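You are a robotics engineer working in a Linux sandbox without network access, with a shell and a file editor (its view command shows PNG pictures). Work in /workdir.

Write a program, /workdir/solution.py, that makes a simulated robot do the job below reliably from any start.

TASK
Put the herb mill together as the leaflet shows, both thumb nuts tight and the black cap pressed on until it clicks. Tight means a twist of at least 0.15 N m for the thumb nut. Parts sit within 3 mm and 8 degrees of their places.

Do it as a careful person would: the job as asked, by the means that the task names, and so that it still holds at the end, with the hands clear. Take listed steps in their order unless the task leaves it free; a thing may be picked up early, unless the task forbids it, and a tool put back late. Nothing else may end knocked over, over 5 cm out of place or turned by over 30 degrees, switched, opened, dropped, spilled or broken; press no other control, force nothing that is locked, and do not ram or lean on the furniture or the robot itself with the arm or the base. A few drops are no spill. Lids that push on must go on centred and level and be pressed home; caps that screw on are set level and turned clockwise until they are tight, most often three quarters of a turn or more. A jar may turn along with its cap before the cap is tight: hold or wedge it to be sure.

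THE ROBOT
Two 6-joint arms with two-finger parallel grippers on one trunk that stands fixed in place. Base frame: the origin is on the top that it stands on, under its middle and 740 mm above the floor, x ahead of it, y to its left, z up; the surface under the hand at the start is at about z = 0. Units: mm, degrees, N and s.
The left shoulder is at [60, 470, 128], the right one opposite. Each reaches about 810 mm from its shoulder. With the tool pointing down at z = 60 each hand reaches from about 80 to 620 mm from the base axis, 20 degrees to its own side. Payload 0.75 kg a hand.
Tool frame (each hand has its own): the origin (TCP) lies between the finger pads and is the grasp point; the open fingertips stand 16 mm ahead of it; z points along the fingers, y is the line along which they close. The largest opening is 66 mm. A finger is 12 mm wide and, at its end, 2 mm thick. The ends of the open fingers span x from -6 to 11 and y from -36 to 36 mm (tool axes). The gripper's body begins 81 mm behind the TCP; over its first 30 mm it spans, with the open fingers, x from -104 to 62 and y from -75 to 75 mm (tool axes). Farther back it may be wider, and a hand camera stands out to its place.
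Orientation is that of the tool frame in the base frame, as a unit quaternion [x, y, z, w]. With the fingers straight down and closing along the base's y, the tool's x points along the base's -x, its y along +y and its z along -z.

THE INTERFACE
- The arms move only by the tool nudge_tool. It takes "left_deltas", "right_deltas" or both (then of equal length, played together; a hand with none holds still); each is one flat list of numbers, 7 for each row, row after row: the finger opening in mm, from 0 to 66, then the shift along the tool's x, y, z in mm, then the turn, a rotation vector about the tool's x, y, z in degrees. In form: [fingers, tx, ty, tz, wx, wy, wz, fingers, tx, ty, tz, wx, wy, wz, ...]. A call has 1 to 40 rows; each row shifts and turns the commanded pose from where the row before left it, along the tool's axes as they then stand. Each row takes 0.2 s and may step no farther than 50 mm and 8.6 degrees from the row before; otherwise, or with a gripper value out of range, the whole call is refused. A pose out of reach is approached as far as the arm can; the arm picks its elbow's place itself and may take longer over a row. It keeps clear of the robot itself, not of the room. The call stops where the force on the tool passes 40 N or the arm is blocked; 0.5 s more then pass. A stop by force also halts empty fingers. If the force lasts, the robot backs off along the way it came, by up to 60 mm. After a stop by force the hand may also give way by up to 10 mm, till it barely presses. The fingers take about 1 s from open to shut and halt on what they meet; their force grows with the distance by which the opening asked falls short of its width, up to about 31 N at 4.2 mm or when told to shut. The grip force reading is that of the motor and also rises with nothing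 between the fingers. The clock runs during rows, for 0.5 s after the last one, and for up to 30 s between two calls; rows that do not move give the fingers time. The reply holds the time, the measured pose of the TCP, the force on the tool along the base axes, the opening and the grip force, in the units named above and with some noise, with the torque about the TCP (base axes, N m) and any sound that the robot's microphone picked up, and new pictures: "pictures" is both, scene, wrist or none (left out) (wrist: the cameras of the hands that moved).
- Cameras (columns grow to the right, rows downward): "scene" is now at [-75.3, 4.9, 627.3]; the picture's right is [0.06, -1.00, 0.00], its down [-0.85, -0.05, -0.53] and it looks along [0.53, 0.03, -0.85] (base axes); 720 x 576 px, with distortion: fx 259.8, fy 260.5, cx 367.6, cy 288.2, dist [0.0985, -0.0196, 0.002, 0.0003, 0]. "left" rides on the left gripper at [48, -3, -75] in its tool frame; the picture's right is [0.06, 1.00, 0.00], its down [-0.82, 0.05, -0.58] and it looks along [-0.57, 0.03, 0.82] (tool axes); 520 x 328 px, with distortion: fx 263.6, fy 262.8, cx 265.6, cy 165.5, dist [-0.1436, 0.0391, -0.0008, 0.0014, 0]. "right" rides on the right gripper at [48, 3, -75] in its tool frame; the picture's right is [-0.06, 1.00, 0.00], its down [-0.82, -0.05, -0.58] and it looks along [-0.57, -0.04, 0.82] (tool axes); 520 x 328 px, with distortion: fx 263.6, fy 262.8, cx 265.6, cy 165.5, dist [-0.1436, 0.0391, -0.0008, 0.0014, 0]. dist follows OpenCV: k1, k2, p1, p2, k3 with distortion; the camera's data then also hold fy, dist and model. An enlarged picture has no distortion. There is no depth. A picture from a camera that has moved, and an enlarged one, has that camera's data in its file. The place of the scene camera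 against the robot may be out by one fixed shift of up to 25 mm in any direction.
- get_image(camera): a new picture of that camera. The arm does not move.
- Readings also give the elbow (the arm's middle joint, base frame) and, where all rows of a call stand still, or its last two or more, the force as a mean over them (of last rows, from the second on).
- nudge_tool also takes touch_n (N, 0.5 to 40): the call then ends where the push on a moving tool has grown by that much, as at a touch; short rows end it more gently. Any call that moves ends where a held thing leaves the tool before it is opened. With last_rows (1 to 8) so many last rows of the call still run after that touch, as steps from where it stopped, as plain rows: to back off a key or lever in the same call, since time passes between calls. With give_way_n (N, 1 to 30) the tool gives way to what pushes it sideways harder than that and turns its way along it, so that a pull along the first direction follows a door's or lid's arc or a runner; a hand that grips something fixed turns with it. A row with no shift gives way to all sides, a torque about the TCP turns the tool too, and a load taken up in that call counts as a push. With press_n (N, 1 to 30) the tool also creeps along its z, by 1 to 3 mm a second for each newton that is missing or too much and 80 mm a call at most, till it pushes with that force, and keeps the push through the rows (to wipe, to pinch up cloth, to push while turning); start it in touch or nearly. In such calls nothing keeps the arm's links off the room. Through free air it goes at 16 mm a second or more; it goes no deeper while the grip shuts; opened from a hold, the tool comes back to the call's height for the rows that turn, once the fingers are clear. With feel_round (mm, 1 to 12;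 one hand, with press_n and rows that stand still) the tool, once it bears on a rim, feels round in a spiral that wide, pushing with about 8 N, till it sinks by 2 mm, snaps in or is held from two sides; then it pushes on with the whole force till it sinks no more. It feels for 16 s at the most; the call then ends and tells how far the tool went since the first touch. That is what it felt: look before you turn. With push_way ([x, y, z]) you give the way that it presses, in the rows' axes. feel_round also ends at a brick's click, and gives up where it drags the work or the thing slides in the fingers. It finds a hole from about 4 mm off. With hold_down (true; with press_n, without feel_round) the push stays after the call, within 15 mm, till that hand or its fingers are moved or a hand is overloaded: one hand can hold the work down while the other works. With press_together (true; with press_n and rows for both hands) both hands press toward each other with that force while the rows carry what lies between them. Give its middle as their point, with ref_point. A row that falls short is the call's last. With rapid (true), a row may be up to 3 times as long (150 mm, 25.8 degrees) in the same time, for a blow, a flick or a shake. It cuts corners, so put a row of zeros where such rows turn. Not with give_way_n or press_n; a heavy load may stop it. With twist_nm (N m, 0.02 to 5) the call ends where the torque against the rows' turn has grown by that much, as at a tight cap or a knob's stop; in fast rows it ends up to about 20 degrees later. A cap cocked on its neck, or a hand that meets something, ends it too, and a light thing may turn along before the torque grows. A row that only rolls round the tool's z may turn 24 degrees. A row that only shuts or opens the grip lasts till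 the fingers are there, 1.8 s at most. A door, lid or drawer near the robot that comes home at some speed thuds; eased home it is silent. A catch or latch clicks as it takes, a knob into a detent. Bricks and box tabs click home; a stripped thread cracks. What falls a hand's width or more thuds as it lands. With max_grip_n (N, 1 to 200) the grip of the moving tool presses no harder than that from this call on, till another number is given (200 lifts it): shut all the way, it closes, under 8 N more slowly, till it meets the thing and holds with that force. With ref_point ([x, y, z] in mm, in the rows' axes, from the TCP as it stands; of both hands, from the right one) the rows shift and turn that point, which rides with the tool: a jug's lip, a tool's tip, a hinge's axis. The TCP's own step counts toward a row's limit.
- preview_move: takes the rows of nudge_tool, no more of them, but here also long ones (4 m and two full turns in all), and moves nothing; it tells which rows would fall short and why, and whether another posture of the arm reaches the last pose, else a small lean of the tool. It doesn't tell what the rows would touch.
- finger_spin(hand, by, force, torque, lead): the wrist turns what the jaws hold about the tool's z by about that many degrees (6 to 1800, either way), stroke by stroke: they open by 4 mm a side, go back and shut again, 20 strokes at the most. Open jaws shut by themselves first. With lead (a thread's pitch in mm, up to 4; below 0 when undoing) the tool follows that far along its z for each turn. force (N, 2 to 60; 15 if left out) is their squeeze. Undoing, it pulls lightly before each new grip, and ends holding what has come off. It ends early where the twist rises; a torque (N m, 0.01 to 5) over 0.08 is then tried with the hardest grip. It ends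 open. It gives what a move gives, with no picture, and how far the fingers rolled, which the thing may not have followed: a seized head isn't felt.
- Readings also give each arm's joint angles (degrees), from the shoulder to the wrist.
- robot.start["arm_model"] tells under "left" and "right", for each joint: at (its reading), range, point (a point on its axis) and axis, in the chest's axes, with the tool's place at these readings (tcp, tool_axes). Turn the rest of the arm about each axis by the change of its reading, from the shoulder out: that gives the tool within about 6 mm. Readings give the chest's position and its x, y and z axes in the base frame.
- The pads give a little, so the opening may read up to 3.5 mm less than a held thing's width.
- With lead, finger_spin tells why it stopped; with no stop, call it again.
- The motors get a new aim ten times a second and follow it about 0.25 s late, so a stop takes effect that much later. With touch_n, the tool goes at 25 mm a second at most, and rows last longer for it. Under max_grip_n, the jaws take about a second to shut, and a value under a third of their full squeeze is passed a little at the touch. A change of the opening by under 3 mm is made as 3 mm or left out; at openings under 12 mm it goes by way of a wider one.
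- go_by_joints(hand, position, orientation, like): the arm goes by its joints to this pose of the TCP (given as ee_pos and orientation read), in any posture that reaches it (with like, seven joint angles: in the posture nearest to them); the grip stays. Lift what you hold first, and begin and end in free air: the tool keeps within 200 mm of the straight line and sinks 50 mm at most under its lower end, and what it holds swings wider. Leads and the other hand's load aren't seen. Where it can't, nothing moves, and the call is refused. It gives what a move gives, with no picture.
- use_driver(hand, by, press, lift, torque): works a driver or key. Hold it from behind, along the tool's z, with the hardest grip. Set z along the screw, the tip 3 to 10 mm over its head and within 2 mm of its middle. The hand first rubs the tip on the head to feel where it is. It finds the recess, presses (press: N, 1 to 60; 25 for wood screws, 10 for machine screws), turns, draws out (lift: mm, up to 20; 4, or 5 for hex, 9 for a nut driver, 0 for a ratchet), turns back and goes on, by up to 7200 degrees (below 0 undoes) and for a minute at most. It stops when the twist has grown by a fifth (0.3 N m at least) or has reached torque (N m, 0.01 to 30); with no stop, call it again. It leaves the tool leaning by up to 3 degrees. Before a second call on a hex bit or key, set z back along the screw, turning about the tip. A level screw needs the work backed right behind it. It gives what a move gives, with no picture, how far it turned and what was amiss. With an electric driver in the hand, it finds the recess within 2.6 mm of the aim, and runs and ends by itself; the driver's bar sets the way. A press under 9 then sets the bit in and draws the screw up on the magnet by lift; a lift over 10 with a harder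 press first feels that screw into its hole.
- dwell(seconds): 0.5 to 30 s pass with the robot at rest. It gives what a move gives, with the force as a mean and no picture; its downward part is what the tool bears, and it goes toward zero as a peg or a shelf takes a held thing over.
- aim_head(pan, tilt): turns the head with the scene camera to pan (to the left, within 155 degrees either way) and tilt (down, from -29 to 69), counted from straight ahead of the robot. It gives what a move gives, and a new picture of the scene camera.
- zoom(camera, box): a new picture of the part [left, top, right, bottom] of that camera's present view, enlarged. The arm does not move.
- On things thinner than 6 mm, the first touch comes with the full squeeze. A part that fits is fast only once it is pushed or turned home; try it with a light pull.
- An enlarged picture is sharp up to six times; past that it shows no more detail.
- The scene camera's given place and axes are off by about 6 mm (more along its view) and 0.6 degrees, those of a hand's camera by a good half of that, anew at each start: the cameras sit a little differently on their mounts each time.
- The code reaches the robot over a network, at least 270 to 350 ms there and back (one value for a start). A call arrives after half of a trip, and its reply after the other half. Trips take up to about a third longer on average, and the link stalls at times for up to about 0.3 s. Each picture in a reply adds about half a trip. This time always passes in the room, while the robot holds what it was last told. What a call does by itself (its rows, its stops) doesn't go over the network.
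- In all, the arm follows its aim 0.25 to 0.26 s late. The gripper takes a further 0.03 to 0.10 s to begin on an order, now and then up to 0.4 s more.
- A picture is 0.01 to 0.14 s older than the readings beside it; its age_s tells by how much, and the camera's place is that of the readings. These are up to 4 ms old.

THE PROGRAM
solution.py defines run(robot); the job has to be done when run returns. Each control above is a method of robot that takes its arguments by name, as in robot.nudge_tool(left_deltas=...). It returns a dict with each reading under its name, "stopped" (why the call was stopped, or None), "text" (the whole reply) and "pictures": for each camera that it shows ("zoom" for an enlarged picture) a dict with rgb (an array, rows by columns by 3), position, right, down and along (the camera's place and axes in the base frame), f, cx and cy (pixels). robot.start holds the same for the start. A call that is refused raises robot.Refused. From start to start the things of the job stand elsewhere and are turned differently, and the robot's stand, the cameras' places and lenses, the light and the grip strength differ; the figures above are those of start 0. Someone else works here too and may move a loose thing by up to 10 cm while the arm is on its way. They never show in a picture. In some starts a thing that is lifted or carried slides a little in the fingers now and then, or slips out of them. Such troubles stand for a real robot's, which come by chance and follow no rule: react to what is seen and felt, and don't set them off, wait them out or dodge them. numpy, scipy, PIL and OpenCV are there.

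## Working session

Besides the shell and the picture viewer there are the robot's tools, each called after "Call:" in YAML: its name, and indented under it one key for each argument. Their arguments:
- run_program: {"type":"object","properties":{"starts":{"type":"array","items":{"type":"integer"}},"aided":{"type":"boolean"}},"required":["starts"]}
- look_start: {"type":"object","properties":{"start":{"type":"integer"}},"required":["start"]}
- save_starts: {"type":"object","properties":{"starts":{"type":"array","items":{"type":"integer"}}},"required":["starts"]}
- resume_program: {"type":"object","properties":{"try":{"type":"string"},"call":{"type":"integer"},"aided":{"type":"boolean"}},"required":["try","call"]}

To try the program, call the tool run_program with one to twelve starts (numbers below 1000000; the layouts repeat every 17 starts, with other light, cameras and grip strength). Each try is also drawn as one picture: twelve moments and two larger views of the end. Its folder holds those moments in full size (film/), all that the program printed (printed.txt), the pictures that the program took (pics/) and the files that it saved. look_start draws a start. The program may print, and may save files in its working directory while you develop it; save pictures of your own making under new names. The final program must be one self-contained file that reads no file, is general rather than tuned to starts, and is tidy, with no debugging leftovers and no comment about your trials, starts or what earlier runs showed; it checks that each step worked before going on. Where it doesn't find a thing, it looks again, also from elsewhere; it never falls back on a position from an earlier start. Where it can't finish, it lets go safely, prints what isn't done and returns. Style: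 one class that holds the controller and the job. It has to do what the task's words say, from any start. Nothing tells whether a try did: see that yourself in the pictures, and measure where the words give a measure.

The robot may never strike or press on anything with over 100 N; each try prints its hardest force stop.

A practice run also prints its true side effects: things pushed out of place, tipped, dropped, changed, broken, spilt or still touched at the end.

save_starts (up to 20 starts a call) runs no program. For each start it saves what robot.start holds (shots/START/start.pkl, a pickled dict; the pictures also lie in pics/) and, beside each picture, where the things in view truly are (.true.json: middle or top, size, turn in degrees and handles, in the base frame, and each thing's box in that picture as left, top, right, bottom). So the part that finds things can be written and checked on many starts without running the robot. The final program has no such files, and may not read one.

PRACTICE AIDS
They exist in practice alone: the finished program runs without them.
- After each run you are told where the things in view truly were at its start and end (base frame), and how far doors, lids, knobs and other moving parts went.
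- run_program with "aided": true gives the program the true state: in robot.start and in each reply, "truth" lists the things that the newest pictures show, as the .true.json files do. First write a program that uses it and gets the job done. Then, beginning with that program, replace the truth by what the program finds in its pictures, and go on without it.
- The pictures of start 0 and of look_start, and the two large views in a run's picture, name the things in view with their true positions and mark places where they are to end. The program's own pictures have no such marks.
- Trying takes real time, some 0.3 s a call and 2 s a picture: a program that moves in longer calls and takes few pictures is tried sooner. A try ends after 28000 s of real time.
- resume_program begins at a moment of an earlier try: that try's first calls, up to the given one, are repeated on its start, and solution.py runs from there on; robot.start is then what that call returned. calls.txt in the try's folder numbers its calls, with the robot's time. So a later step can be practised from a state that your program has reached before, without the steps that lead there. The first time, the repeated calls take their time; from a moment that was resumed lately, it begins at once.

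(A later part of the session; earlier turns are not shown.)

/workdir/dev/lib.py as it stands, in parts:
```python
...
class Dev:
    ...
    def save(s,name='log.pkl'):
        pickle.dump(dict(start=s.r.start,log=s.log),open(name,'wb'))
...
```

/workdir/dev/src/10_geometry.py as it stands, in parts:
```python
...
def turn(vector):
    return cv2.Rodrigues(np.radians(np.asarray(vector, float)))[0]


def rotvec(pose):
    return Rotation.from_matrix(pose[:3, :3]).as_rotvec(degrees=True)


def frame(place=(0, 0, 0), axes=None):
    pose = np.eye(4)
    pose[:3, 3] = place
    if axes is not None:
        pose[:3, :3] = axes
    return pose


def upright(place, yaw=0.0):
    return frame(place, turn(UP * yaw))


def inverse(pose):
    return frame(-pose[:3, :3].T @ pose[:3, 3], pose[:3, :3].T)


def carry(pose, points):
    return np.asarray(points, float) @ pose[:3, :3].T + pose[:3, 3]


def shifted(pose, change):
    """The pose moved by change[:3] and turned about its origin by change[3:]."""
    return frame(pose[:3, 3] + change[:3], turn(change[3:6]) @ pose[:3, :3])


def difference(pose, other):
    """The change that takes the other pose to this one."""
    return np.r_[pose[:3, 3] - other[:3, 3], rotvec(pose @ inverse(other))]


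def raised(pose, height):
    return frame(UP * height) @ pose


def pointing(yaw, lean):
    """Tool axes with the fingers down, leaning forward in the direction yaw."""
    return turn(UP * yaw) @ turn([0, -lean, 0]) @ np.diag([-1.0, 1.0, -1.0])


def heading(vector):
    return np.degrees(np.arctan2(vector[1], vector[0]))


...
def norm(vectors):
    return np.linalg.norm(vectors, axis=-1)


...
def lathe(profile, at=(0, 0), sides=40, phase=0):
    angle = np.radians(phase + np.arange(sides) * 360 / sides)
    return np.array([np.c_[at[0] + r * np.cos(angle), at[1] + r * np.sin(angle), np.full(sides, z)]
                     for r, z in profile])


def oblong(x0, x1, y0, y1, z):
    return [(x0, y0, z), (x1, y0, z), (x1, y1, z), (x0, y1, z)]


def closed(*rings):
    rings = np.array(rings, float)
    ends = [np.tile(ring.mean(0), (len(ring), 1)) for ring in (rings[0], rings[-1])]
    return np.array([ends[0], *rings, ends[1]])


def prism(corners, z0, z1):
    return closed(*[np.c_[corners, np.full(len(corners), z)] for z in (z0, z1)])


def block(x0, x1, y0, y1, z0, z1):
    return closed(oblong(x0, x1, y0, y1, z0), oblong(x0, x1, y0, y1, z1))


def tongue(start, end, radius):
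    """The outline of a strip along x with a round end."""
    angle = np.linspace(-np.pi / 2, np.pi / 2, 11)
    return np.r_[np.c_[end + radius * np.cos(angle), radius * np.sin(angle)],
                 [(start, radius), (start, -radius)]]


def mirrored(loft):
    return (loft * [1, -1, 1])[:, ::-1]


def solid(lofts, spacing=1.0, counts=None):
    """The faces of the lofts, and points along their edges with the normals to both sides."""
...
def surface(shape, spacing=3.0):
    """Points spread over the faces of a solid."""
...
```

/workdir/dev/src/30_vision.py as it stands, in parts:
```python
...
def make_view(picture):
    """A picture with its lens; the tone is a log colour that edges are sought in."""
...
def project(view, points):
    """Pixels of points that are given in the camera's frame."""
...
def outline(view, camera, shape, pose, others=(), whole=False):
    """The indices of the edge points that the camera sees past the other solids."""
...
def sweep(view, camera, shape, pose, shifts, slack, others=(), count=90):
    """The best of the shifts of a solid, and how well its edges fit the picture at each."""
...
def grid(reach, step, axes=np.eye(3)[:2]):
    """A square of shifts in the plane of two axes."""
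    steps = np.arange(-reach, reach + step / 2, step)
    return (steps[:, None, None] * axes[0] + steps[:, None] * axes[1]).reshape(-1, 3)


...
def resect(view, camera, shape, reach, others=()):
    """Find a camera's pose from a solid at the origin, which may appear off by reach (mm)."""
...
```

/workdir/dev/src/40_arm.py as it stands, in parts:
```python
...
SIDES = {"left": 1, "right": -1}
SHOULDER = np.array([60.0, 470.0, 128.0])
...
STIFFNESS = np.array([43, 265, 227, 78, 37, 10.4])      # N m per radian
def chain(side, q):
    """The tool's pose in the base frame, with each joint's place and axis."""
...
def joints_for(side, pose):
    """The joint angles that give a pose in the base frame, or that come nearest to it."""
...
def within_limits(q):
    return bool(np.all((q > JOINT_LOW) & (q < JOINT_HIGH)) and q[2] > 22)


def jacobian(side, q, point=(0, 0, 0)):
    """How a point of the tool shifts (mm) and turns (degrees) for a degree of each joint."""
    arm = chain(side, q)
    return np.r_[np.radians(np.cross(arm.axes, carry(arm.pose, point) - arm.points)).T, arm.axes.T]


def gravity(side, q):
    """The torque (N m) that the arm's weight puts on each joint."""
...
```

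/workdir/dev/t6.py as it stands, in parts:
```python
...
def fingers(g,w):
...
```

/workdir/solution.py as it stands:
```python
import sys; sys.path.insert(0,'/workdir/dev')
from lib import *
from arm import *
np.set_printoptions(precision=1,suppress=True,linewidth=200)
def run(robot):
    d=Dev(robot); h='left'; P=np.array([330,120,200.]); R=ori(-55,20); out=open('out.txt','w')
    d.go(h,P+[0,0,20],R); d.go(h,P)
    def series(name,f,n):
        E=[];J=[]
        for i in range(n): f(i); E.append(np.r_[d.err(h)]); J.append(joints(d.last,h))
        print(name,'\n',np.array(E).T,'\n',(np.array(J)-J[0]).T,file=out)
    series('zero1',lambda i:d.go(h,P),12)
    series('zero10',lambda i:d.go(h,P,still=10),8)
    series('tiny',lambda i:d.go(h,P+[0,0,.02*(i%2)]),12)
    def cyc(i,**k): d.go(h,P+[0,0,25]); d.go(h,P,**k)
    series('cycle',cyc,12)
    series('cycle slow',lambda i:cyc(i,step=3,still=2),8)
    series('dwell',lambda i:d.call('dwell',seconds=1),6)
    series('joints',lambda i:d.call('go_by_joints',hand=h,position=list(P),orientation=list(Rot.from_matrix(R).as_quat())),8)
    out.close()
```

View /workdir/m.png

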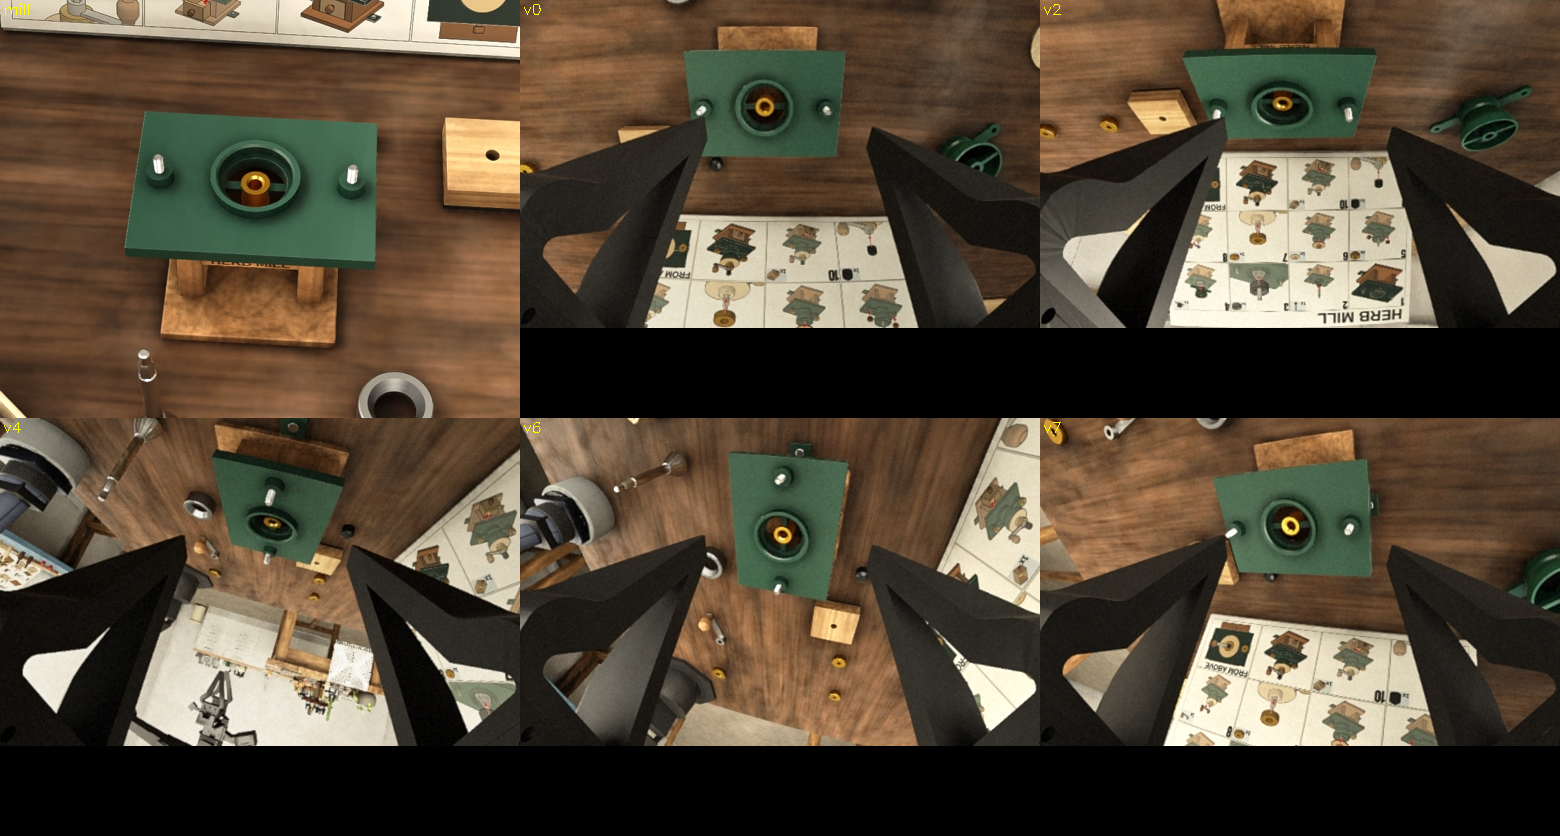

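```bash
cd /workdir/dev/src
cat > 20_shapes.py <<'E'
# ------------------------------------------------- the mill and its parts

STUD_Y, STUD_TOP = 60.0, 88.0


def mill_lofts():
    corner = np.arctan2(76, 54)
    angle = np.r_[np.linspace(-corner, corner, 13)[:-1], np.linspace(corner, np.pi - corner, 9)[:-1]]
    ways = np.c_[np.cos(np.r_[angle, angle + np.pi]), np.sin(np.r_[angle, angle + np.pi])]
    rim = 1 / np.max(np.abs(ways) / [54, 76], 1)[:, None]
    plate = np.array([np.c_[ways * r, np.full(len(ways), z)] for r, z in (
        (19.5, 57.9), (rim, 57.9), (rim, 67.1), (27.9, 67.1), (27.9, 74.5), (24.5, 74.5), (23.5, 73.5),
        (23.5, 67.4), (19.5, 67.4), (19.5, 57.9))])
    wall = block(-47.4, 49.7, 30.1, 45.1, 6.5, 57.9)
    stud = lathe([(8.6, 67.1), (8.1, 75.3), (3.1, 75.3), (3.1, 87.4), (2.5, 88), (0, 88)], (0, STUD_Y), 24)
    return [plate, wall, mirrored(wall), stud, mirrored(stud), block(-77.9, 55.8, -56, 56, 0, 6.5),
            block(-11.9, 11.9, -78.2, 78.2, 0, 2.1), block(-47.4, -39, -30.1, 30.1, 48, 57.9),
            lathe([(9.3, 50), (9.3, 67.8), (5.6, 67.8), (3.8, 66), (3.8, 50)], sides=32)]


def spindle_lofts():
    return [lathe([(0, 0), (3.5, 0), (3.5, 14), (15, 14), (15, 16), (7, 32), (5, 32), (5, 93), (0, 93)], sides=24),
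            lathe([(4.8, 93), (4.8, 105), (0, 105)], sides=6),
            lathe([(3, 105), (3, 114), (2, 115), (0, 115)], sides=20)]


def hopper_lofts():
    ear = prism(tongue(25, STUD_Y, 9.55), 0, 5.9)
    hole = lathe([(3.21, 5.91), (3.2, 5.91), (3.2, 0)], (STUD_Y, 0), 20)
    bridge = block(9.3, 34, -2.8, 2.8, 42, 45.7)
    return [lathe([(25, 0), (28.1, 0), (28.1, 12.1), (20.7, 12.4), (36.1, 35.9), (36.1, 48), (33.1, 48),
                   (33.1, 35.9), (17.7, 12.4), (25, 0)]),
            lathe([(4.9, 36), (10.3, 36), (10.3, 48), (4.9, 48), (4.9, 36)], sides=24),
            *[loft * [s, s, 1] for loft in (ear, hole, bridge) for s in (1, -1)]]


def crank_lofts():
    return [lathe([(4, 0), (9, 0), (9, 12), (4, 12), (4, 0)], sides=24), prism(tongue(7, 57, 6), 0, 4),
            lathe([(6, 4), (6, 14), (11, 20), (11, 28), (7, 33), (0, 33)], (57, 0), 24)]


def box_lofts():
    return [np.array([oblong(0, 0, 0, 0, 0), oblong(-29, 52.5, -27.5, 27.5, 0), oblong(-29, 52.5, -27.5, 27.5, 38),
                      oblong(-28, 47, -23.5, 23.5, 38), oblong(-28, 47, -23.5, 23.5, 3), oblong(0, 0, 0, 0, 3)]),
            block(-37.3, -28, -29.2, 29.2, 0, 38),
            lathe([(0, -52.5), (7.6, -52.5), (7.6, -43.7), (3.9, -43.7), (3.9, -37.3)], (0, 19), 20)[..., [2, 0, 1]]]


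def leaflet_lofts():
    return [closed(oblong(-96, 96, -210, 210, 0), oblong(0, 4, -210, 210, 265))]


LOFTS = {
    "mill": mill_lofts(), "leaflet": leaflet_lofts(), "spindle": spindle_lofts(), "hopper": hopper_lofts(),
    "crank": crank_lofts(), "box": box_lofts(),
    "rest": [block(-32, 32, -32, 32, 0, 22), lathe([(4.51, 22.01), (4.5, 22.01), (4.5, 17)])],
    "ring": [lathe([(16.5, 0), (23, 0), (23, 19), (22, 20), (17.4, 20), (12.9, 11.8), (16.5, 0)])],
    "nut": [lathe([(3.4, 0), (12, 0), (12, 14), (3.4, 14), (3.4, 0)])],
    "lid": [lathe([(5.2, 0), (37, 0), (37, 3), (12.1, 3), (12.1, 15), (5.2, 15), (5.2, 0)])],
    "collar": [lathe([(5.3, 0), (17, 0), (17, 10), (6.5, 10), (5.3, 8.8), (5.3, 0)])],
    "cap": [lathe([(0, 0), (9, 0), (9, 11.4), (5.1, 15), (0, 15)])],
}
SHAPES = {kind: solid(lofts, {"mill": 1.5, "leaflet": 4}.get(kind, 1)) for kind, lofts in LOFTS.items()}
CLOUDS = {kind: surface(shape, 8 if kind == "leaflet" else 3) for kind, shape in SHAPES.items()}


# ------------------------------------------------------------ the gripper

def finger_rings(opening, thickness):
    return np.array([[(-33, 7, -54), (36, 7, -54), (36, 21, -54), (-33, 21, -54)],
                     [(-15.6, 3.1, -14), (15.5, 3.1, -14), (15.5, thickness[0], -14), (-15.6, thickness[1], -14)],
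                     [(-4.5, 0, 16), (5.7, 0, 16), (5.7, thickness[2], 16), (-4.5, thickness[2], 16)]]
                    ) + [0, opening / 2, 0]


def finger_solid(opening):
    """The fingers as their own camera sees them; only the edges near the tips are kept."""
    finger = closed(*finger_rings(opening, (5.7, 14.9, 0.55)))
    shape = solid([finger, mirrored(finger)], 0.7)
    near = shape.points[:, 2] > -13.9
    for field in ("points", "along", "left", "right", "crease", "length"):
        setattr(shape, field, getattr(shape, field)[near])
    return shape


def hand_hull(opening, load=()):
    """Six-sided blocks that enclose the hand and its load, as planes in the tool's frame."""
    rings = finger_rings(opening, (11.5, 11.5, 2))
    finger = [closed(*rings[:2]), closed(*rings[1:]), block(-25, 25, opening / 2, opening / 2 + 25, -76, -54)]
    lofts = [*finger, *map(mirrored, finger), block(-38, 36, -75, 75, -112, -73), block(30, 68, -14, 14, -104, -72),
             block(-110, -30, -25, 25, -156, -98), block(-40, 40, -38, 38, -240, -112), *load]
    shape = solid(lofts, 1000)
    keep = np.tile(np.isin(np.arange(12), (0, 4, 5, 6, 7, 8)), len(lofts))
    normals = shape.normals[keep]
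    return Record(normals=normals.astype(np.float32), corners=np.concatenate([loft[1:3].reshape(-1, 3) for loft in lofts]),
                  levels=np.max(shape.faces[keep] @ normals[..., None], (1, 2)).astype(np.float32))


def hull_gap(hull, pose, cloud):
    """How far the hull, at the pose, keeps from the points."""
    points = (cloud - pose[:3, 3].astype(np.float32)) @ pose[:3, :3].astype(np.float32)
    points = points[np.all((points > hull.corners.min(0) - 30) & (points < hull.corners.max(0) + 30), 1)]
    heights = hull.normals @ points.T - hull.levels[:, None]
    return float(heights.reshape(len(heights) // 6, 6, -1).max(1).min(initial=30))


E
cat > 50_controller.py <<'E'
PARKED = np.array([20.0, -20.0, 70.0, 0.0, 100.0, 0.0])
SIDE_LIMIT = 590.0      # no part of an arm goes farther than this to the side of the base


class MillAssembler:
    """Controls both arms and their cameras, and assembles the mill with them."""

    def __init__(self, robot):
        self.robot = robot
        self.state = robot.start
        self.base = HOME            # the robot's base
        self.head_error = HOME      # takes the head camera's read pose to its true one
        self.things = {}            # name: Record(kind, pose) of all that stands on the table or the mill
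        self.arms = [self.new_arm(side) for side in SIDES]

    # ---------------------------------------------------------- readings

    def new_arm(self, side):
        read = self.read_pose(side)
        return Record(
            side=side, q=joints_for(side, read), aim=read, adrift=True, opening=66.0, held=None,
            mount=inverse(read) @ make_view(self.state["pictures"][side]).pose,
            errors=np.zeros(15), sightings=[], finger_fit=None, local=HOME,
            friction=np.array([[0, -0.2, -0.2, -0.7, -1.0, 0], np.zeros(6), [0.25, 0.45, 0.45, 0.15, 0.15, 0.25]]).T,
            doubt=np.tile(np.diag([0.1, 0.3, 0.12]) ** 2, (6, 1, 1)))

    def read_pose(self, side):
        return frame(self.state[side + "_ee_pos"], Rotation.from_quat(self.state[side + "_orientation"]).as_matrix())

    def call(self, control, **arguments):
        reply = getattr(self.robot, control)(**arguments)
        if "left_ee_pos" in reply:
            self.state = reply
            for arm in self.arms:
                arm.q = joints_for(arm.side, self.read_pose(arm.side))
        return reply

    def width(self, arm):
        return self.state[arm.side + "_gripper_width"]

    def tool(self, arm, q=None, errors=None):
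        """Where the tool truly is at the given or the present joint readings."""
        errors = arm.errors if errors is None else errors
        reading = chain(arm.side, (arm.q if q is None else q) + errors[3:9]).pose
        return arm.local @ frame(errors[:3]) @ self.base @ reading

    def joints(self, arm, pose):
        """The joint readings at which the tool truly has the pose."""
        return joints_for(arm.side, inverse(arm.local @ frame(arm.errors[:3]) @ self.base) @ pose) - arm.errors[3:9]

    def camera_mount(self, arm, errors=None):
        return shifted(arm.mount, (arm.errors if errors is None else errors)[9:])

    def other(self, arm):
        return self.arms[arm is self.arms[0]]

    # ------------------------------------------------------------ moving

    def lag_terms(self, arm, q, ways):
        """What each joint's lag behind its aim depends on: its load, a constant, and its way of turning."""
        load = gravity(arm.side, q)
        return np.c_[load, np.ones(6), ways * [1, 0.3 + 0.14 * abs(load[1]), 1, 1, 1, 1]]

    def lag(self, arm, q, ways):
        return np.sum(self.lag_terms(arm, q, ways) * arm.friction, 1)

    def learn_lag(self, arm, before, ways, runs):
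        """Update each joint's sag and friction from where it came to rest."""
        terms = self.lag_terms(arm, arm.q, ways)
        surprise = joints_for(arm.side, arm.aim) - arm.q - self.lag(arm, arm.q, ways)
        for j in np.flatnonzero(ways):
            moved = runs[j] > 0.6 or (arm.q[j] - before[j]) * ways[j] > 0.08
            if moved or surprise[j] * ways[j] > 0:
                doubt = arm.doubt[j] + np.diag([0, 0.05 + min(runs[j], 20) * 0.01, 0.02]) ** 2
                gain = doubt @ terms[j] / (terms[j] @ doubt @ terms[j] + 0.1 ** 2)
                arm.friction[j] += gain * (surprise[j] + (0 if moved else 0.05 * ways[j]))
                arm.doubt[j] = doubt - np.outer(gain, terms[j] @ doubt)

    def play(self, arm, aims, still=1, **options):
        """Send the arm through the aims (joint angles). Returns why it stopped, if it did."""
        rows, pose = [], arm.aim
        for aim in aims:
            step = inverse(pose) @ chain(arm.side, aim).pose
            shift, swing = step[:3, 3], rotvec(step)
            count = int(max(norm(shift) / 45, norm(swing) / 8.2)) + 1
            rows += [[arm.opening, *(shift @ turn(swing * k / count) / count), *(swing / count)] for k in range(count)]
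            pose = pose @ step
        rows += [[arm.opening, 0, 0, 0, 0, 0, 0]] * still
        arm.aim = pose
        for first in range(0, len(rows), 40):
            reply = self.call("nudge_tool", **{arm.side + "_deltas": np.ravel(rows[first:first + 40]).tolist()},
                              **options)
            if reply["stopped"] or "out of reach" in reply["text"]:
                arm.aim, arm.adrift = self.read_pose(arm.side), True
                arm.doubt[:, 1, 1] += 1.0
                return reply["stopped"] or "out of reach"
        return None

    def follow(self, arm, path, push=None, free=True, still=1):
        """Follow a path of joint readings, aiming ahead of each joint by its sag and friction.

        push is a force and torque (N, N m) to be exerted at the end; free means that nothing is touched.
        """
        before, last, ways, runs, aims = arm.q, arm.q, np.zeros(6), np.zeros(6), []
        for q in path:
            moving = np.abs(q - last) > 0.04
            new_ways = np.where(moving, np.sign(q - last), ways)
            runs = runs * (new_ways == ways) + np.abs(q - last) * moving
            ways, last = new_ways, np.where(moving, q, last)
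            aims.append(q + self.lag(arm, q, ways))
        if len(path) > 1:
            first = path[min(2, len(path) - 1)] - before
            aims.insert(0, before + self.lag(arm, before, 0.7 * np.sign(first) * (np.abs(first) > 0.1)))
        if push is not None:
            aims.append(aims[-1] + self.give(arm, push))
        stopped = self.play(arm, aims, still)
        if stopped:
            raise RuntimeError(f"the {arm.side} arm was stopped: {stopped}")
        if free and push is None:
            self.learn_lag(arm, before, ways, runs)

    def give(self, arm, wrench):
        """How far each joint's aim must lie ahead for the tool to exert the force and torque."""
        torque = jacobian(arm.side, arm.q).T @ np.r_[np.degrees(wrench[:3]) / 1000, wrench[3:]]
        return np.degrees(torque / STIFFNESS)

    def line(self, arm, start, end, step=8.0):
        """The joint readings along a straight line between two poses of the tool."""
        change = difference(end, start)
        count = int(max(norm(change[:3]) / step, norm(change[3:]) / 5)) + 1
        return [self.joints(arm, shifted(start, change * k / count)) for k in range(1, count + 1)]

    def slide(self, arm, pose, step=8.0, **options):
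        self.follow(arm, self.line(arm, self.tool(arm), pose, step), **options)

    def settle(self, arm, pose, point=(0, 0, 0), within=0.3, height=1.5):
        """Bring a point of the tool to where the pose has it; the last bit is done with three joints."""
        for _ in range(7):
            miss = carry(pose, point) - carry(self.tool(arm), point)
            swing = norm(difference(pose, self.tool(arm))[3:])
            if norm(miss[:2]) < within and abs(miss[2]) < height and swing < 1.5:
                break
            if norm(miss[:2]) > 2.5 or abs(miss[2]) > 5 or swing > 1.5:
                self.follow(arm, [self.joints(arm, pose)])
            else:
                self.follow(arm, [arm.q + self.fine_step(arm, miss, point, abs(miss[2]) > 0.6 * height)])

    def fine_step(self, arm, shift, point, with_shoulder=True):
        """A small shift of a point of the tool, made by the wrist and, for the height, the shoulder."""
        used = [1, 3, 4] if with_shoulder else [3, 4]
        slopes = (self.base[:3, :3] @ jacobian(arm.side, arm.q + arm.errors[3:9], point)[:3])[:len(used), used]
        step = np.zeros(6)
        step[used] = np.linalg.solve(slopes.T @ slopes + 0.05 * np.eye(len(used)), slopes.T @ shift[:len(used)])
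        return step

    def set_fingers(self, arm, opening, **options):
        arm.opening = float(opening)
        self.play(arm, [], still=2, **options)

    def take_up_aim(self, arm):
        """Give the arm an absolute aim, so that the steps that follow start from a known one."""
        aim = arm.q + self.lag(arm, arm.q, np.zeros(6))
        pose = chain(arm.side, aim).pose
        try:
            self.call("go_by_joints", hand=arm.side, position=pose[:3, 3].tolist(),
                      orientation=Rotation.from_matrix(pose[:3, :3]).as_quat().tolist(),
                      like=np.insert(aim, 2, 0).tolist())
            arm.aim, arm.adrift = pose, False
        except self.robot.Refused:
            arm.adrift = True

    # ---------------------------------------------------- keeping clear

    def surroundings(self, arm, without=(), opening=None, load=None):
        """What the hand must keep clear of, and the hull of the hand with its load."""
        load = load or arm.held
        clouds = [carry(thing.pose, CLOUDS[thing.kind]) for name, thing in self.things.items() if name not in without]
        blocks = []
        if load:
            low, high = CLOUDS[load.kind].min(0), CLOUDS[load.kind].max(0)
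            blocks = [carry(load.pose, block(*np.c_[low, high].ravel()))]
        opening = max(self.width(arm), arm.opening) if opening is None else opening
        return Record(cloud=np.concatenate(clouds + [carry(self.base, TRUNK)]).astype(np.float32),
                      hull=hand_hull(opening, blocks))

    def clearance(self, arm, q, room, floor=True):
        """The least distance between the arm at these readings and its surroundings."""
        if not within_limits(q):
            return -99.0
        pose = self.tool(arm, q)
        corners = carry(pose, room.hull.corners)
        links = chain(arm.side, q + arm.errors[3:9]).points
        forearm = links[2] + np.linspace(0, 1, 6)[:, None] * (links[4] - links[2])
        knee = links[1] + chain(arm.side, q * [1, 1, 0, 0, 0, 0] + [0, 0, 0, 0, 0, 0]).pose[:3, 2] * 300
        gaps = [hull_gap(room.hull, pose, room.cloud), norm(forearm[:, :2]).min() - 85,
                SIDE_LIMIT - np.abs(carry(inverse(self.base), corners)[:, 1]).max(),
                SIDE_LIMIT - 45 - max(np.abs(forearm[:, 1]).max(), abs(knee[1]))]
        return min(gaps + [corners[:, 2].min()] * floor)

    def swing(self, arm, start, end, step):
        """Evenly spaced readings between two postures, about the step (mm) apart at the tool."""
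        reach = norm(jacobian(arm.side, (start + end) / 2)[:3] @ (end - start))
        count = int(max(reach / step, norm((end - start)[[0, 3, 4, 5]]) / (0.25 * step))) + 1
        return [start + (end - start) * k / count for k in range(1, count + 1)]

    def route(self, arm, goal, margin):
        """The shortest clear way to a posture, over raised or drawn-in postures at its two ends."""
        room = self.surroundings(arm)
        ends = [Record(q=q, at=self.tool(arm, q)[:3, 3], gap=self.clearance(arm, q, room)) for q in (arm.q, goal)]
        checked = {}

        def clear(a, b):
            key = (a.tobytes(), b.tobytes())
            if key not in checked:
                checked[key] = all(self.clearance(arm, q, room) > min(
                    margin, *[end.gap - 1.5 + 0.12 * norm(self.tool(arm, q)[:3, 3] - end.at) for end in ends])
                    for q in self.swing(arm, a, b, 14)[::-1])
            return checked[key]

        def stops(q):
            lifted = [self.joints(arm, raised(self.tool(arm, q), h)) for h in (30, 60, 100, 140, 190)]
            drawn = [p + share * (np.r_[p[0], PARKED[1:5], p[5]] - p)
                     for p in (q, lifted[1]) for share in (0.25, 0.5, 1)]
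            return [q] + [p for p in lifted + drawn + [PARKED] if within_limits(p)]

        ways = sorted(([arm.q, a, b, goal] for a, b in product(stops(arm.q), stops(goal))),
                      key=lambda way: norm(np.diff(way, axis=0) * [1, 1, 1, 0.4, 0.4, 0.3]).sum())
        for start, a, b, end in ways:
            if clear(start, a) and clear(b, end) and clear(a, b):
                return [(p, q) for p, q in ((start, a), (a, b), (b, end)) if p is not q]
        raise RuntimeError(f"no clear way for the {arm.side} arm")

    def travel(self, arm, goal, margin=18.0):
        """Go to a pose of the tool, or a posture, round whatever is in the way."""
        arm.local = HOME
        goal = self.joints(arm, goal) if goal.ndim == 2 else goal
        if np.abs(goal - arm.q).max() < 0.5:
            return
        if arm.adrift and self.clearance(arm, arm.q, self.surroundings(arm)) > 15:
            self.take_up_aim(arm)
        path = []
        for start, end in self.route(arm, goal, margin):
            path += self.swing(arm, start, end, 20 if arm.held else 28)
            path.append(path[-1])
        self.follow(arm, path, still=0)

    def park(self, arm):
        if np.abs(arm.q - PARKED).max() > 4:
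            self.travel(arm, PARKED.copy())

    # ----------------------------------------------------------- looking

    def look(self, arm, points=None, margin=8.0):
        """A picture from a hand's camera (the head's if arm is None), enlarged round the points."""
        camera = arm.side if arm else "scene"
        if points is None:
            picture = self.call("get_image", camera=camera)["pictures"][camera]
        else:
            lens = self.lenses[camera]
            pose = self.tool(arm) @ self.camera_mount(arm) if arm else self.head_error @ lens.pose
            points = carry(inverse(pose), points)
            pixels = np.clip(project(lens, points), 0, lens.size)
            pad = margin * lens.f[0] / max(points[:, 2].mean(), 40)
            size = lens.size * np.clip(np.max((np.ptp(pixels, axis=0) + 2 * pad) / lens.size), 1 / 6, 1)
            corner = np.clip((pixels.min(0) + pixels.max(0) - size) / 2, 0, lens.size - size)
            picture = self.call("zoom", camera=camera, box=[*corner.tolist(), *(corner + size).tolist()])["pictures"]["zoom"]
        view = make_view(picture)
        if arm:
            arm.q = view.q = joints_for(arm.side, view.pose @ inverse(arm.mount))
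            view.pose = self.tool(arm) @ self.camera_mount(arm)
            view.screens = [(finger_solid(self.width(arm)), self.tool(arm))]
        else:
            view.pose, view.screens = self.head_error @ view.pose, []
        return view

    def in_the_way(self, view, place, without=()):
        """The solids that may hide something at the place from this view."""
        eye, found = view.pose[:3, 3], list(view.screens)
        for name, thing in self.things.items():
            cloud = CLOUDS[thing.kind]
            middle = carry(thing.pose, cloud.mean(0))
            share = np.clip((middle - eye) @ (place - eye) / norm(place - eye) ** 2, 0, 1)
            if name not in without and norm(eye + share * (place - eye) - middle) < norm(np.ptp(cloud, axis=0)) / 2 + 60:
                found.append((SHAPES[thing.kind], thing.pose))
        return found

    def vantages(self, arm, point, distance, leans=(0, 20, 40), margin=15.0):
        """Clear postures from which the hand's camera sees the point at this distance, above the fingers."""
        room = self.surroundings(arm)
        ahead = arm.mount[:3, 3] * [1, 0, 1] + distance * np.array([-0.33, 0, 0.94])
        outward = heading(point - carry(self.base, SHOULDER * [1, SIDES[arm.side], 1]))
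        for aside, lean in product((0, 30, -30, 60, -60, 100, -100, 140, -140), leans):
            axes = pointing(outward + aside, lean)
            q = self.joints(arm, frame(point - axes @ ahead, axes))
            if self.clearance(arm, q, room) > margin:
                yield q

    # ------------------------------------------------------- calibration

    def find_mill(self):
        """Find the mill with the head's camera, and make it the origin."""
        self.call("aim_head", pan=0, tilt=60)
        for arm in self.arms:
            self.take_up_aim(arm)
            high = self.joints(arm, raised(self.tool(arm), 50))
            self.follow(arm, self.swing(arm, arm.q, high, 28) + self.swing(arm, high, PARKED, 28))
        view = self.look(None)
        self.lenses = {name: make_view(picture) for name, picture in self.robot.start["pictures"].items()}
        self.lenses["scene"] = view
        shifts, trials = grid(60, 3), []
        for x, y, yaw in product((200, 320, 440), (-120, 0, 120), (-12, 0, 12)):
            scores = sweep(view, view.pose, SHAPES["mill"], upright([x, y, 0], yaw), shifts, 1, count=150)
            trials.append((scores.max(), upright([x, y, 0] + shifts[scores.argmax()], yaw)))
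        for _, pose in sorted(trials, key=lambda trial: -trial[0])[:4]:
            close = self.look(None, carry(pose, CLOUDS["mill"]), 25)
            found = resect(close, inverse(pose) @ close.pose, SHAPES["mill"], 25)
            if found.quality > 0.45:
                self.head_error = found.pose @ inverse(close.pose)
                mill = inverse(self.head_error)
                self.base = inverse(upright(mill[:3, 3] * [1, 1, 0], heading(mill[:3, 0])))
                self.things["mill"] = Record(kind="mill", pose=HOME)
                return
        raise RuntimeError("the mill was not found")

    def calibrate(self, arm):
        """Learn the errors of the arm's readings from views of its fingers and of the mill."""
        postures = list(self.vantages(arm, UP * 65, 235, (0, 15, 30, 45), 25))
        postures = [q for q in postures if self.tool(arm, q)[2, 3] > 165 and abs(q[5]) < 100]
        done = [min(postures, key=lambda q: norm(q[3:] - [0, 70, 0]))]
        self.travel(arm, done[0], 30)
        self.measure_mount(arm)
        while len(arm.sightings) < 6 and len(done) < 11:
            first = len(arm.sightings) < 2
            self.sight_mill(arm, self.look(arm, CLOUDS["mill"], 45 if first else 15), 55 if first else 15)
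            if len(arm.sightings) < 6:
                done.append(max(postures, key=lambda q: min(norm(q - p) for p in done)))
                self.travel(arm, done[-1], 25)
        if len(arm.sightings) < 4:
            raise RuntimeError(f"the {arm.side} hand's camera does not see the mill well enough")

    def measure_mount(self, arm):
        """Find how the camera sits on the hand from the fingers at two openings."""
        shots = []
        for opening in (20, 66):
            self.set_fingers(arm, opening)
            shape = finger_solid(self.width(arm))
            shots.append((self.look(arm, carry(self.tool(arm), finger_solid(66).points), 10), shape))
        trials = [np.r_[shift + [0, 0, depth], 0, 0, 0] for shift in grid(6, 1.5) for depth in (-8, -4, 0, 4, 8)]
        shifts = -np.array(trials)[:, :3]
        scores = sum(sweep(view, arm.mount, shape, HOME, shifts, 4) for view, shape in shots)
        start = trials[scores.argmax()]
        result = fit(lambda x: [(view, shifted(arm.mount, start + x), shape, HOME, ()) for view, shape in shots],
                     [4, 4, 4, 0.4, 0.4, 1], (10, 8, 6, 5, 4, 3, 2, 1.5))
        arm.errors[9:] = start + result.x
        arm.finger_fit = (start + result.x, result.covariance + np.diag([0.4, 0.2, 0.4, 0.1, 0.1, 0.1]) ** 2)
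        return result

    def sight_mill(self, arm, view, reach):
        """Locate the camera from the mill in the view, and refit the arm's errors to all such sightings."""
        others = view.screens + [(SHAPES[t.kind], t.pose) for name, t in self.things.items()
                                 if name != "mill" and norm(t.pose[:2, 3]) < 70]
        found = resect(view, view.pose, SHAPES["mill"], reach, others)
        if found.quality > 0.45:
            noise = found.covariance + np.diag([0.4, 0.4, 0.4, 0.1, 0.1, 0.1]) ** 2
            arm.sightings.append((view.q, found.pose, np.linalg.cholesky(np.linalg.inv(noise)).T))
            self.refit(arm)
        return found

    def refit(self, arm):
        arm.local = HOME
        mount, noise = arm.finger_fit
        trust = np.linalg.cholesky(np.linalg.inv(noise)).T

        def misses(errors):
            seen = [weight @ difference(pose, self.tool(arm, q, errors) @ self.camera_mount(arm, errors))
                    for q, pose, weight in arm.sightings]
            seen = [miss / (1 + (norm(miss) / 8) ** 2) ** 0.25 for miss in seen]
            return np.concatenate([*seen, errors[:9] / [15, 15, 2, 1.5, 1, 1, 2, 2, 2], trust @ (errors[9:] - mount)])

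        arm.errors = least_squares(misses, arm.errors, max_nfev=20).x

E
cat >> 40_arm.py <<'E'
def trunk_cloud():
    """Points on the camera mast and on the feet of the arms."""
    mast = lathe([(48, 0), (48, 60), (40, 60), (40, 620)], sides=16)
    feet = [lathe([(112, 0), (112, 15), (75, 15), (75, 150), (0, 170)], SHOULDER[:2] * [1, sign], 24)
            for sign in (1, -1)]
    return surface(solid([mast, *feet], 1000), 12)


TRUNK = trunk_cloud()


# ---------------------------------------------------------------- the job

E
cd ..; cat > build.py <<'E'
import glob,sys
src=''.join(open(f).read() for f in sorted(glob.glob('/workdir/dev/src/*.py')))
open('/workdir/dev/mill.py','w').write(src)
if len(sys.argv)>1 and sys.argv[1]=='final': open('/workdir/solution.py','w').write(src)
elif len(sys.argv)>1: open('/workdir/solution.py','w').write(src+'\n'+open('/workdir/dev/debug.py').read()+'\n'+open(f'/workdir/dev/{sys.argv[1]}.py').read())
E
cat > debug.py <<'E'
# ---- development only
import pickle, time, traceback, json, os
from PIL import Image
np.set_printoptions(precision=2, suppress=True, linewidth=200)
LOG = None
def log(*a):
    global LOG
    if LOG is None: LOG = open('log.txt', 'a')
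    print(*a, file=LOG, flush=True)
def draw(view, items, scale=1):
    im = cv2.resize(view.rgb, None, fx=scale, fy=scale, interpolation=cv2.INTER_CUBIC)
    for k, (cam, s, T, others) in enumerate(items):
        i = outline(view, cam, s, T, others)
        for u, v in (project(view, carry(inverse(cam) @ T, s.points[i])) + .5) * scale - .5:
            im[int(round(v)), int(round(u))] = [(255, 0, 255), (0, 255, 255), (255, 255, 0)][k % 3]
    return im
class Debug(MillAssembler):
    n = 0; lastview = None
    def call(self, control, **k):
        r = super().call(control, **k); self.n += 1
        if r.get('stopped'): log('  STOP', self.n, r['stopped'])
        return r
    def look(self, *a, **k):
        v = super().look(*a, **k); v.n = self.n; return v
    def show(self, tag, view, items):
        Image.fromarray(draw(view, items)).save(f'o{view.n:04d}_{tag}.jpg', quality=88)
    def keep(self, name, **k):
        pickle.dump(k, open(name + '.pkl', 'wb'))
def slim(v):
    return {k: x for k, x in vars(v).items() if k not in ('tone', 'maps', 'screens')}
def fat(d):
    v = Record(**d); v.tone = np.log(cv2.GaussianBlur(v.rgb.astype(np.float32), (0, 0), 0.9) + 25); v.maps = {}; v.screens = []; return v
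E
cat > x1.py <<'E'
class X(Debug):
    def sight_mill(self, arm, view, reach):
        before=view.pose; f=super().sight_mill(arm,view,reach)
        log(' sight',arm.side,view.q,'q %.2f'%f.quality,difference(f.pose,before),np.sqrt(np.diag(f.covariance)))
        self.show('mill',view,[(f.pose,SHAPES['mill'],HOME,view.screens)]); self.V.append(dict(slim(view),found=f.pose,quality=f.quality,side=arm.side,width=self.width(arm))); return f
    def measure_mount(self,arm):
        r=super().measure_mount(arm); log(' mount',arm.errors[9:],r.quality,np.sqrt(np.diag(r.covariance)))
    def learn_lag(self,arm,before,ways,runs):
        self.F.append((arm.side,before,arm.q,ways,runs,joints_for(arm.side,arm.aim),self.lag(arm,arm.q,ways))); super().learn_lag(arm,before,ways,runs)
def run(robot):
    m=X(robot); m.V=[]; m.F=[]; t=time.process_time(); tiles=[]
    try:
        m.find_mill(); log('mill',inverse(m.base)[:3,3],heading(inverse(m.base)[:3,0]),rotvec(m.head_error),time.process_time()-t)
        tiles.append(slim(m.look(None)))
        for x,y in product((100,420),(-350,0,350)):
            tiles.append(slim(m.look(None,carry(m.base,[[x+a,y+b,c] for a in(-160,160) for b in (-175,175) for c in (0,50)]),0)))
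        m.things['leaflet']=Record(kind='leaflet',pose=frame([235,0,0]))
        for arm in m.arms:
            m.calibrate(arm); log(arm.side,arm.errors,time.process_time()-t)
            for q,pose,w in arm.sightings: log('   res',difference(pose,m.tool(arm,q)@m.camera_mount(arm)))
            rng=np.random.default_rng(1); R=pointing(heading(-carry(m.base,SHOULDER*[1,SIDES[arm.side],1])),25)
            m.travel(arm,frame([0,0,200],R))
            for k in range(5):
                goal=frame([0,0,170]+rng.uniform(-4,4,3),R); m.slide(arm,raised(goal,20)); m.slide(arm,goal); e0=difference(m.tool(arm),goal); n=m.n
                m.settle(arm,goal); e1=difference(m.tool(arm),goal); n=m.n-n
                m.follow(arm,[arm.q+m.fine_step(arm,-UP*5,(0,0,0))]); log(' settle',e0,n,e1,'sink',difference(m.tool(arm),goal)[:3])
            log(arm.friction.T); m.park(arm)
    except Exception: log(traceback.format_exc()); print('EXC')
    m.keep('data',V=m.V,F=m.F,tiles=tiles,base=m.base,head=m.head_error); log('cpu',time.process_time()-t)
E
python3 build.py x1; cd ..; time python3 -c "
from solution import *
print({k:(len(s.points),len(CLOUDS[k])) for k,s in SHAPES.items()},len(TRUNK))
for s in SIDES:
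  q=np.array([30,10,70,20,80,-40.]); print(joints_for(s,chain(s,q).pose),chain(s,PARKED).pose[:3,3],chain(s,PARKED).pose[:3,2],gravity(s,q))
h=hand_hull(30); print(hull_gap(h,HOME,np.array([[0,0,0.]])),hull_gap(h,HOME,np.array([[0,0,-70.]])),hull_gap(h,HOME,np.array([[0,20,-10.]])),hull_gap(h,HOME,np.array([[0,-16,20.]])))
print(chain('left',np.zeros(6)).pose)
"
```

```text
{'mill': (6120, 15539), 'leaflet': (798, 6613), 'spindle': (3008, 796), 'hopper': (8120, 4032), 'crank': (2092, 738), 'box': (2148, 4299), 'rest': (880, 2058), 'ring': (2400, 984), 'nut': (1360, 336), 'lid': (1920, 1532), 'collar': (1200, 452), 'cap': (760, 218)} 4040
[ 30.  10.  70.  20.  80. -40.] [325.95 373.2  450.17] [ 0.47 -0.17 -0.87] [ 0.    6.53  4.14 -0.31  0.32  0.  ]
[ 30.  10.  70.  20.  80. -40.] [ 325.95 -373.2   450.17] [ 0.47  0.17 -0.87] [ 0.    6.53  4.14 -0.31  0.32  0.  ]
16.565128326416016 3.0 -2.3010808378458023 4.0
[[  1.     0.     0.   119.55]
 [  0.     1.     0.   470.  ]
 [ -0.     0.     1.   927.7 ]
 [  0.     0.     0.     1.  ]]
real	0m1.270s
user	0m1.101s
sys	0m0.145s
```

```bash
cd /workdir/dev; python3 - <<'E'
p='src/50_controller.py'; s=open(p).read()
s=s.replace("q * [1, 1, 0, 0, 0, 0] + [0, 0, 0, 0, 0, 0])","q * [1, 1, 0, 0, 0, 0])")
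s=s.replace("""            high = self.joints(arm, raised(self.tool(arm), 50))
            self.follow(arm, self.swing(arm, arm.q, high, 28) + self.swing(arm, high, PARKED, 28))
""","""            self.follow(arm, self.swing(arm, arm.q, PARKED, 28))
""")
open(p,'w').write(s)
E
python3 build.py x1
```

```text
(no output)
```

Call:
run_program:
  starts: [0,8,13]

```text
start 0: the program ran to its end; ended at 18 s after 14 calls; force stops 0; side effects: none; picture: runs/010_start0/film.png
truly, at the start (base frame, mm): mill box middle [183.0, 183.0, 19.0], turned 138.0 degrees; burr spindle middle [199.0, 79.0, 58.0], turned 59.0 degrees; burr ring middle [225.0, -64.0, 10.0], turned 167.0 degrees; mill hopper middle [428.0, 297.0, 24.0], turned 131.0 degrees; hopper lid middle [269.0, 396.0, 8.0], turned 68.0 degrees; setting collar middle [192.0, -374.0, 5.0], turned 9.0 degrees; crank handle middle [208.0, -218.0, 17.0], turned 106.0 degrees; thumb nut middle [453.0, -339.0, 7.0], turned -11.0 degrees; thumb nut middle [442.0, -225.0, 7.0], turned -4.0 degrees; spindle cap middle [443.0, -42.0, 8.0], turned 48.0 degrees; spindle rest middle [420.0, -130.0, 11.0], turned -90.0 degrees; leaflet middle [627.0, 25.0, 133.0], turned -91.0 degrees
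truly, at the end (base frame, mm): mill box middle [183.0, 183.0, 19.0], turned 138.0 degrees; burr spindle middle [199.0, 79.0, 58.0], turned 59.0 degrees; burr ring middle [225.0, -64.0, 10.0], turned 167.0 degrees; mill hopper middle [428.0, 297.0, 24.0], turned 131.0 degrees; hopper lid middle [269.0, 396.0, 8.0], turned 68.0 degrees; setting collar middle [192.0, -374.0, 5.0], turned 9.0 degrees; crank handle middle [208.0, -218.0, 17.0], turned 106.0 degrees; thumb nut middle [453.0, -339.0, 7.0], turned -11.0 degrees; thumb nut middle [442.0, -225.0, 7.0], turned -4.0 degrees; spindle cap middle [443.0, -42.0, 8.0], turned 48.0 degrees
EXC

start 8: the program ran to its end; ended at 19 s after 14 calls; force stops 0; side effects: none; picture: runs/010_start8/film.png
truly, at the start (base frame, mm): mill box middle [151.0, -98.0, 19.0], turned 86.0 degrees; burr spindle middle [98.0, -176.0, 58.0], turned -109.0 degrees; burr ring middle [339.0, -245.0, 10.0], turned 162.0 degrees; mill hopper middle [270.0, 404.0, 24.0], turned 25.0 degrees; hopper lid middle [90.0, 247.0, 8.0], turned 2.0 degrees; setting collar middle [55.0, 129.0, 5.0], turned -100.0 degrees; crank handle middle [257.0, -186.0, 17.0], turned 56.0 degrees; thumb nut middle [267.0, -281.0, 7.0], turned -22.0 degrees; thumb nut middle [2.0, -137.0, 7.0], turned 74.0 degrees; spindle cap middle [257.0, -385.0, 8.0], turned -115.0 degrees; leaflet middle [428.0, 77.0, 133.0], turned -93.0 degrees; spindle rest middle [270.0, -80.0, 11.0], turned -90.0 degrees; leaflet middle [741.0, 80.0, 133.0], turned 90.0 degrees
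truly, at the end (base frame, mm): mill box middle [151.0, -98.0, 19.0], turned 86.0 degrees; burr spindle middle [98.0, -176.0, 58.0], turned -109.0 degrees; burr ring middle [339.0, -245.0, 10.0], turned 162.0 degrees; mill hopper middle [270.0, 404.0, 24.0], turned 25.0 degrees; hopper lid middle [90.0, 247.0, 8.0], turned 2.0 degrees; setting collar middle [55.0, 129.0, 5.0], turned -100.0 degrees; crank handle middle [257.0, -186.0, 17.0], turned 56.0 degrees; thumb nut middle [267.0, -281.0, 7.0], turned -22.0 degrees; thumb nut middle [2.0, -137.0, 7.0], turned 74.0 degrees; spindle cap middle [257.0, -385.0, 8.0], turned -115.0 degrees
EXC

start 13: the program ran to its end; ended at 18 s after 14 calls; force stops 0; side effects: none; picture: runs/010_start13/film.png
truly, at the start (base frame, mm): mill box middle [142.0, 248.0, 19.0], turned 125.0 degrees; burr spindle middle [167.0, -146.0, 58.0], turned 3.0 degrees; burr ring middle [367.0, -191.0, 10.0], turned 40.0 degrees; mill hopper middle [425.0, 236.0, 24.0], turned -103.0 degrees; hopper lid middle [352.0, 399.0, 8.0], turned 116.0 degrees; setting collar middle [354.0, -306.0, 5.0], turned 106.0 degrees; crank handle middle [114.0, -199.0, 17.0], turned -73.0 degrees; thumb nut middle [564.0, -216.0, 7.0], turned 70.0 degrees; thumb nut middle [252.0, -303.0, 7.0], turned -37.0 degrees; spindle cap middle [366.0, -256.0, 8.0], turned 165.0 degrees; spindle rest middle [420.0, -80.0, 11.0], turned -90.0 degrees; leaflet middle [628.0, 156.0, 133.0], turned -95.0 degrees
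truly, at the end (base frame, mm): mill box middle [142.0, 248.0, 19.0], turned 125.0 degrees; burr spindle middle [167.0, -146.0, 58.0], turned 3.0 degrees; burr ring middle [367.0, -191.0, 10.0], turned 40.0 degrees; mill hopper middle [425.0, 236.0, 24.0], turned -103.0 degrees; hopper lid middle [352.0, 399.0, 8.0], turned 116.0 degrees; setting collar middle [354.0, -306.0, 5.0], turned 106.0 degrees; crank handle middle [114.0, -199.0, 17.0], turned -73.0 degrees; thumb nut middle [564.0, -216.0, 7.0], turned 70.0 degrees; thumb nut middle [252.0, -303.0, 7.0], turned -37.0 degrees; spindle cap middle [366.0, -256.0, 8.0], turned 165.0 degrees
EXC
```

```bash
cd /workdir; cat runs/010_start0/log.txt; tail -n 12 runs/010_start8/log.txt
```

```text
mill [358.53  43.19   0.  ] 0.031439010373649046 [-0.77  0.31 -0.03] 2.19817224
Traceback (most recent call last):
  File "solution.py", line 951, in run
    m.calibrate(arm); log(arm.side,arm.errors,time.process_time()-t)
    ~~~~~~~~~~~^^^^^
  File "solution.py", line 847, in calibrate
    self.travel(arm, done[0], 30)
    ~~~~~~~~~~~^^^^^^^^^^^^^^^^^^
  File "solution.py", line 760, in travel
    for start, end in self.route(arm, goal, margin):
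                      ~~~~~~~~~~^^^^^^^^^^^^^^^^^^^
  File "solution.py", line 749, in route
    raise RuntimeError(f"no clear way for the {arm.side} arm")
RuntimeError: no clear way for the left arm

cpu 2.586803162
    ~~~~~~~~~~~^^^^^
  File "solution.py", line 847, in calibrate
    self.travel(arm, done[0], 30)
    ~~~~~~~~~~~^^^^^^^^^^^^^^^^^^
  File "solution.py", line 760, in travel
    for start, end in self.route(arm, goal, margin):
                      ~~~~~~~~~~^^^^^^^^^^^^^^^^^^^
  File "solution.py", line 749, in route
    raise RuntimeError(f"no clear way for the {arm.side} arm")
RuntimeError: no clear way for the left arm

cpu 2.477091896
```

```bash
cd /workdir/dev; sed -i 's/self.travel(arm, done\[0\], 30)/self.travel(arm, done[0], 25)/' src/50_controller.py; sed -i 's/surface(shape, 8 if kind == "leaflet" else 3)/surface(shape, {"mill": 4.5, "leaflet": 10}.get(kind, 3))/' src/20_shapes.py; python3 build.py x1
```

```text
(no output)
```

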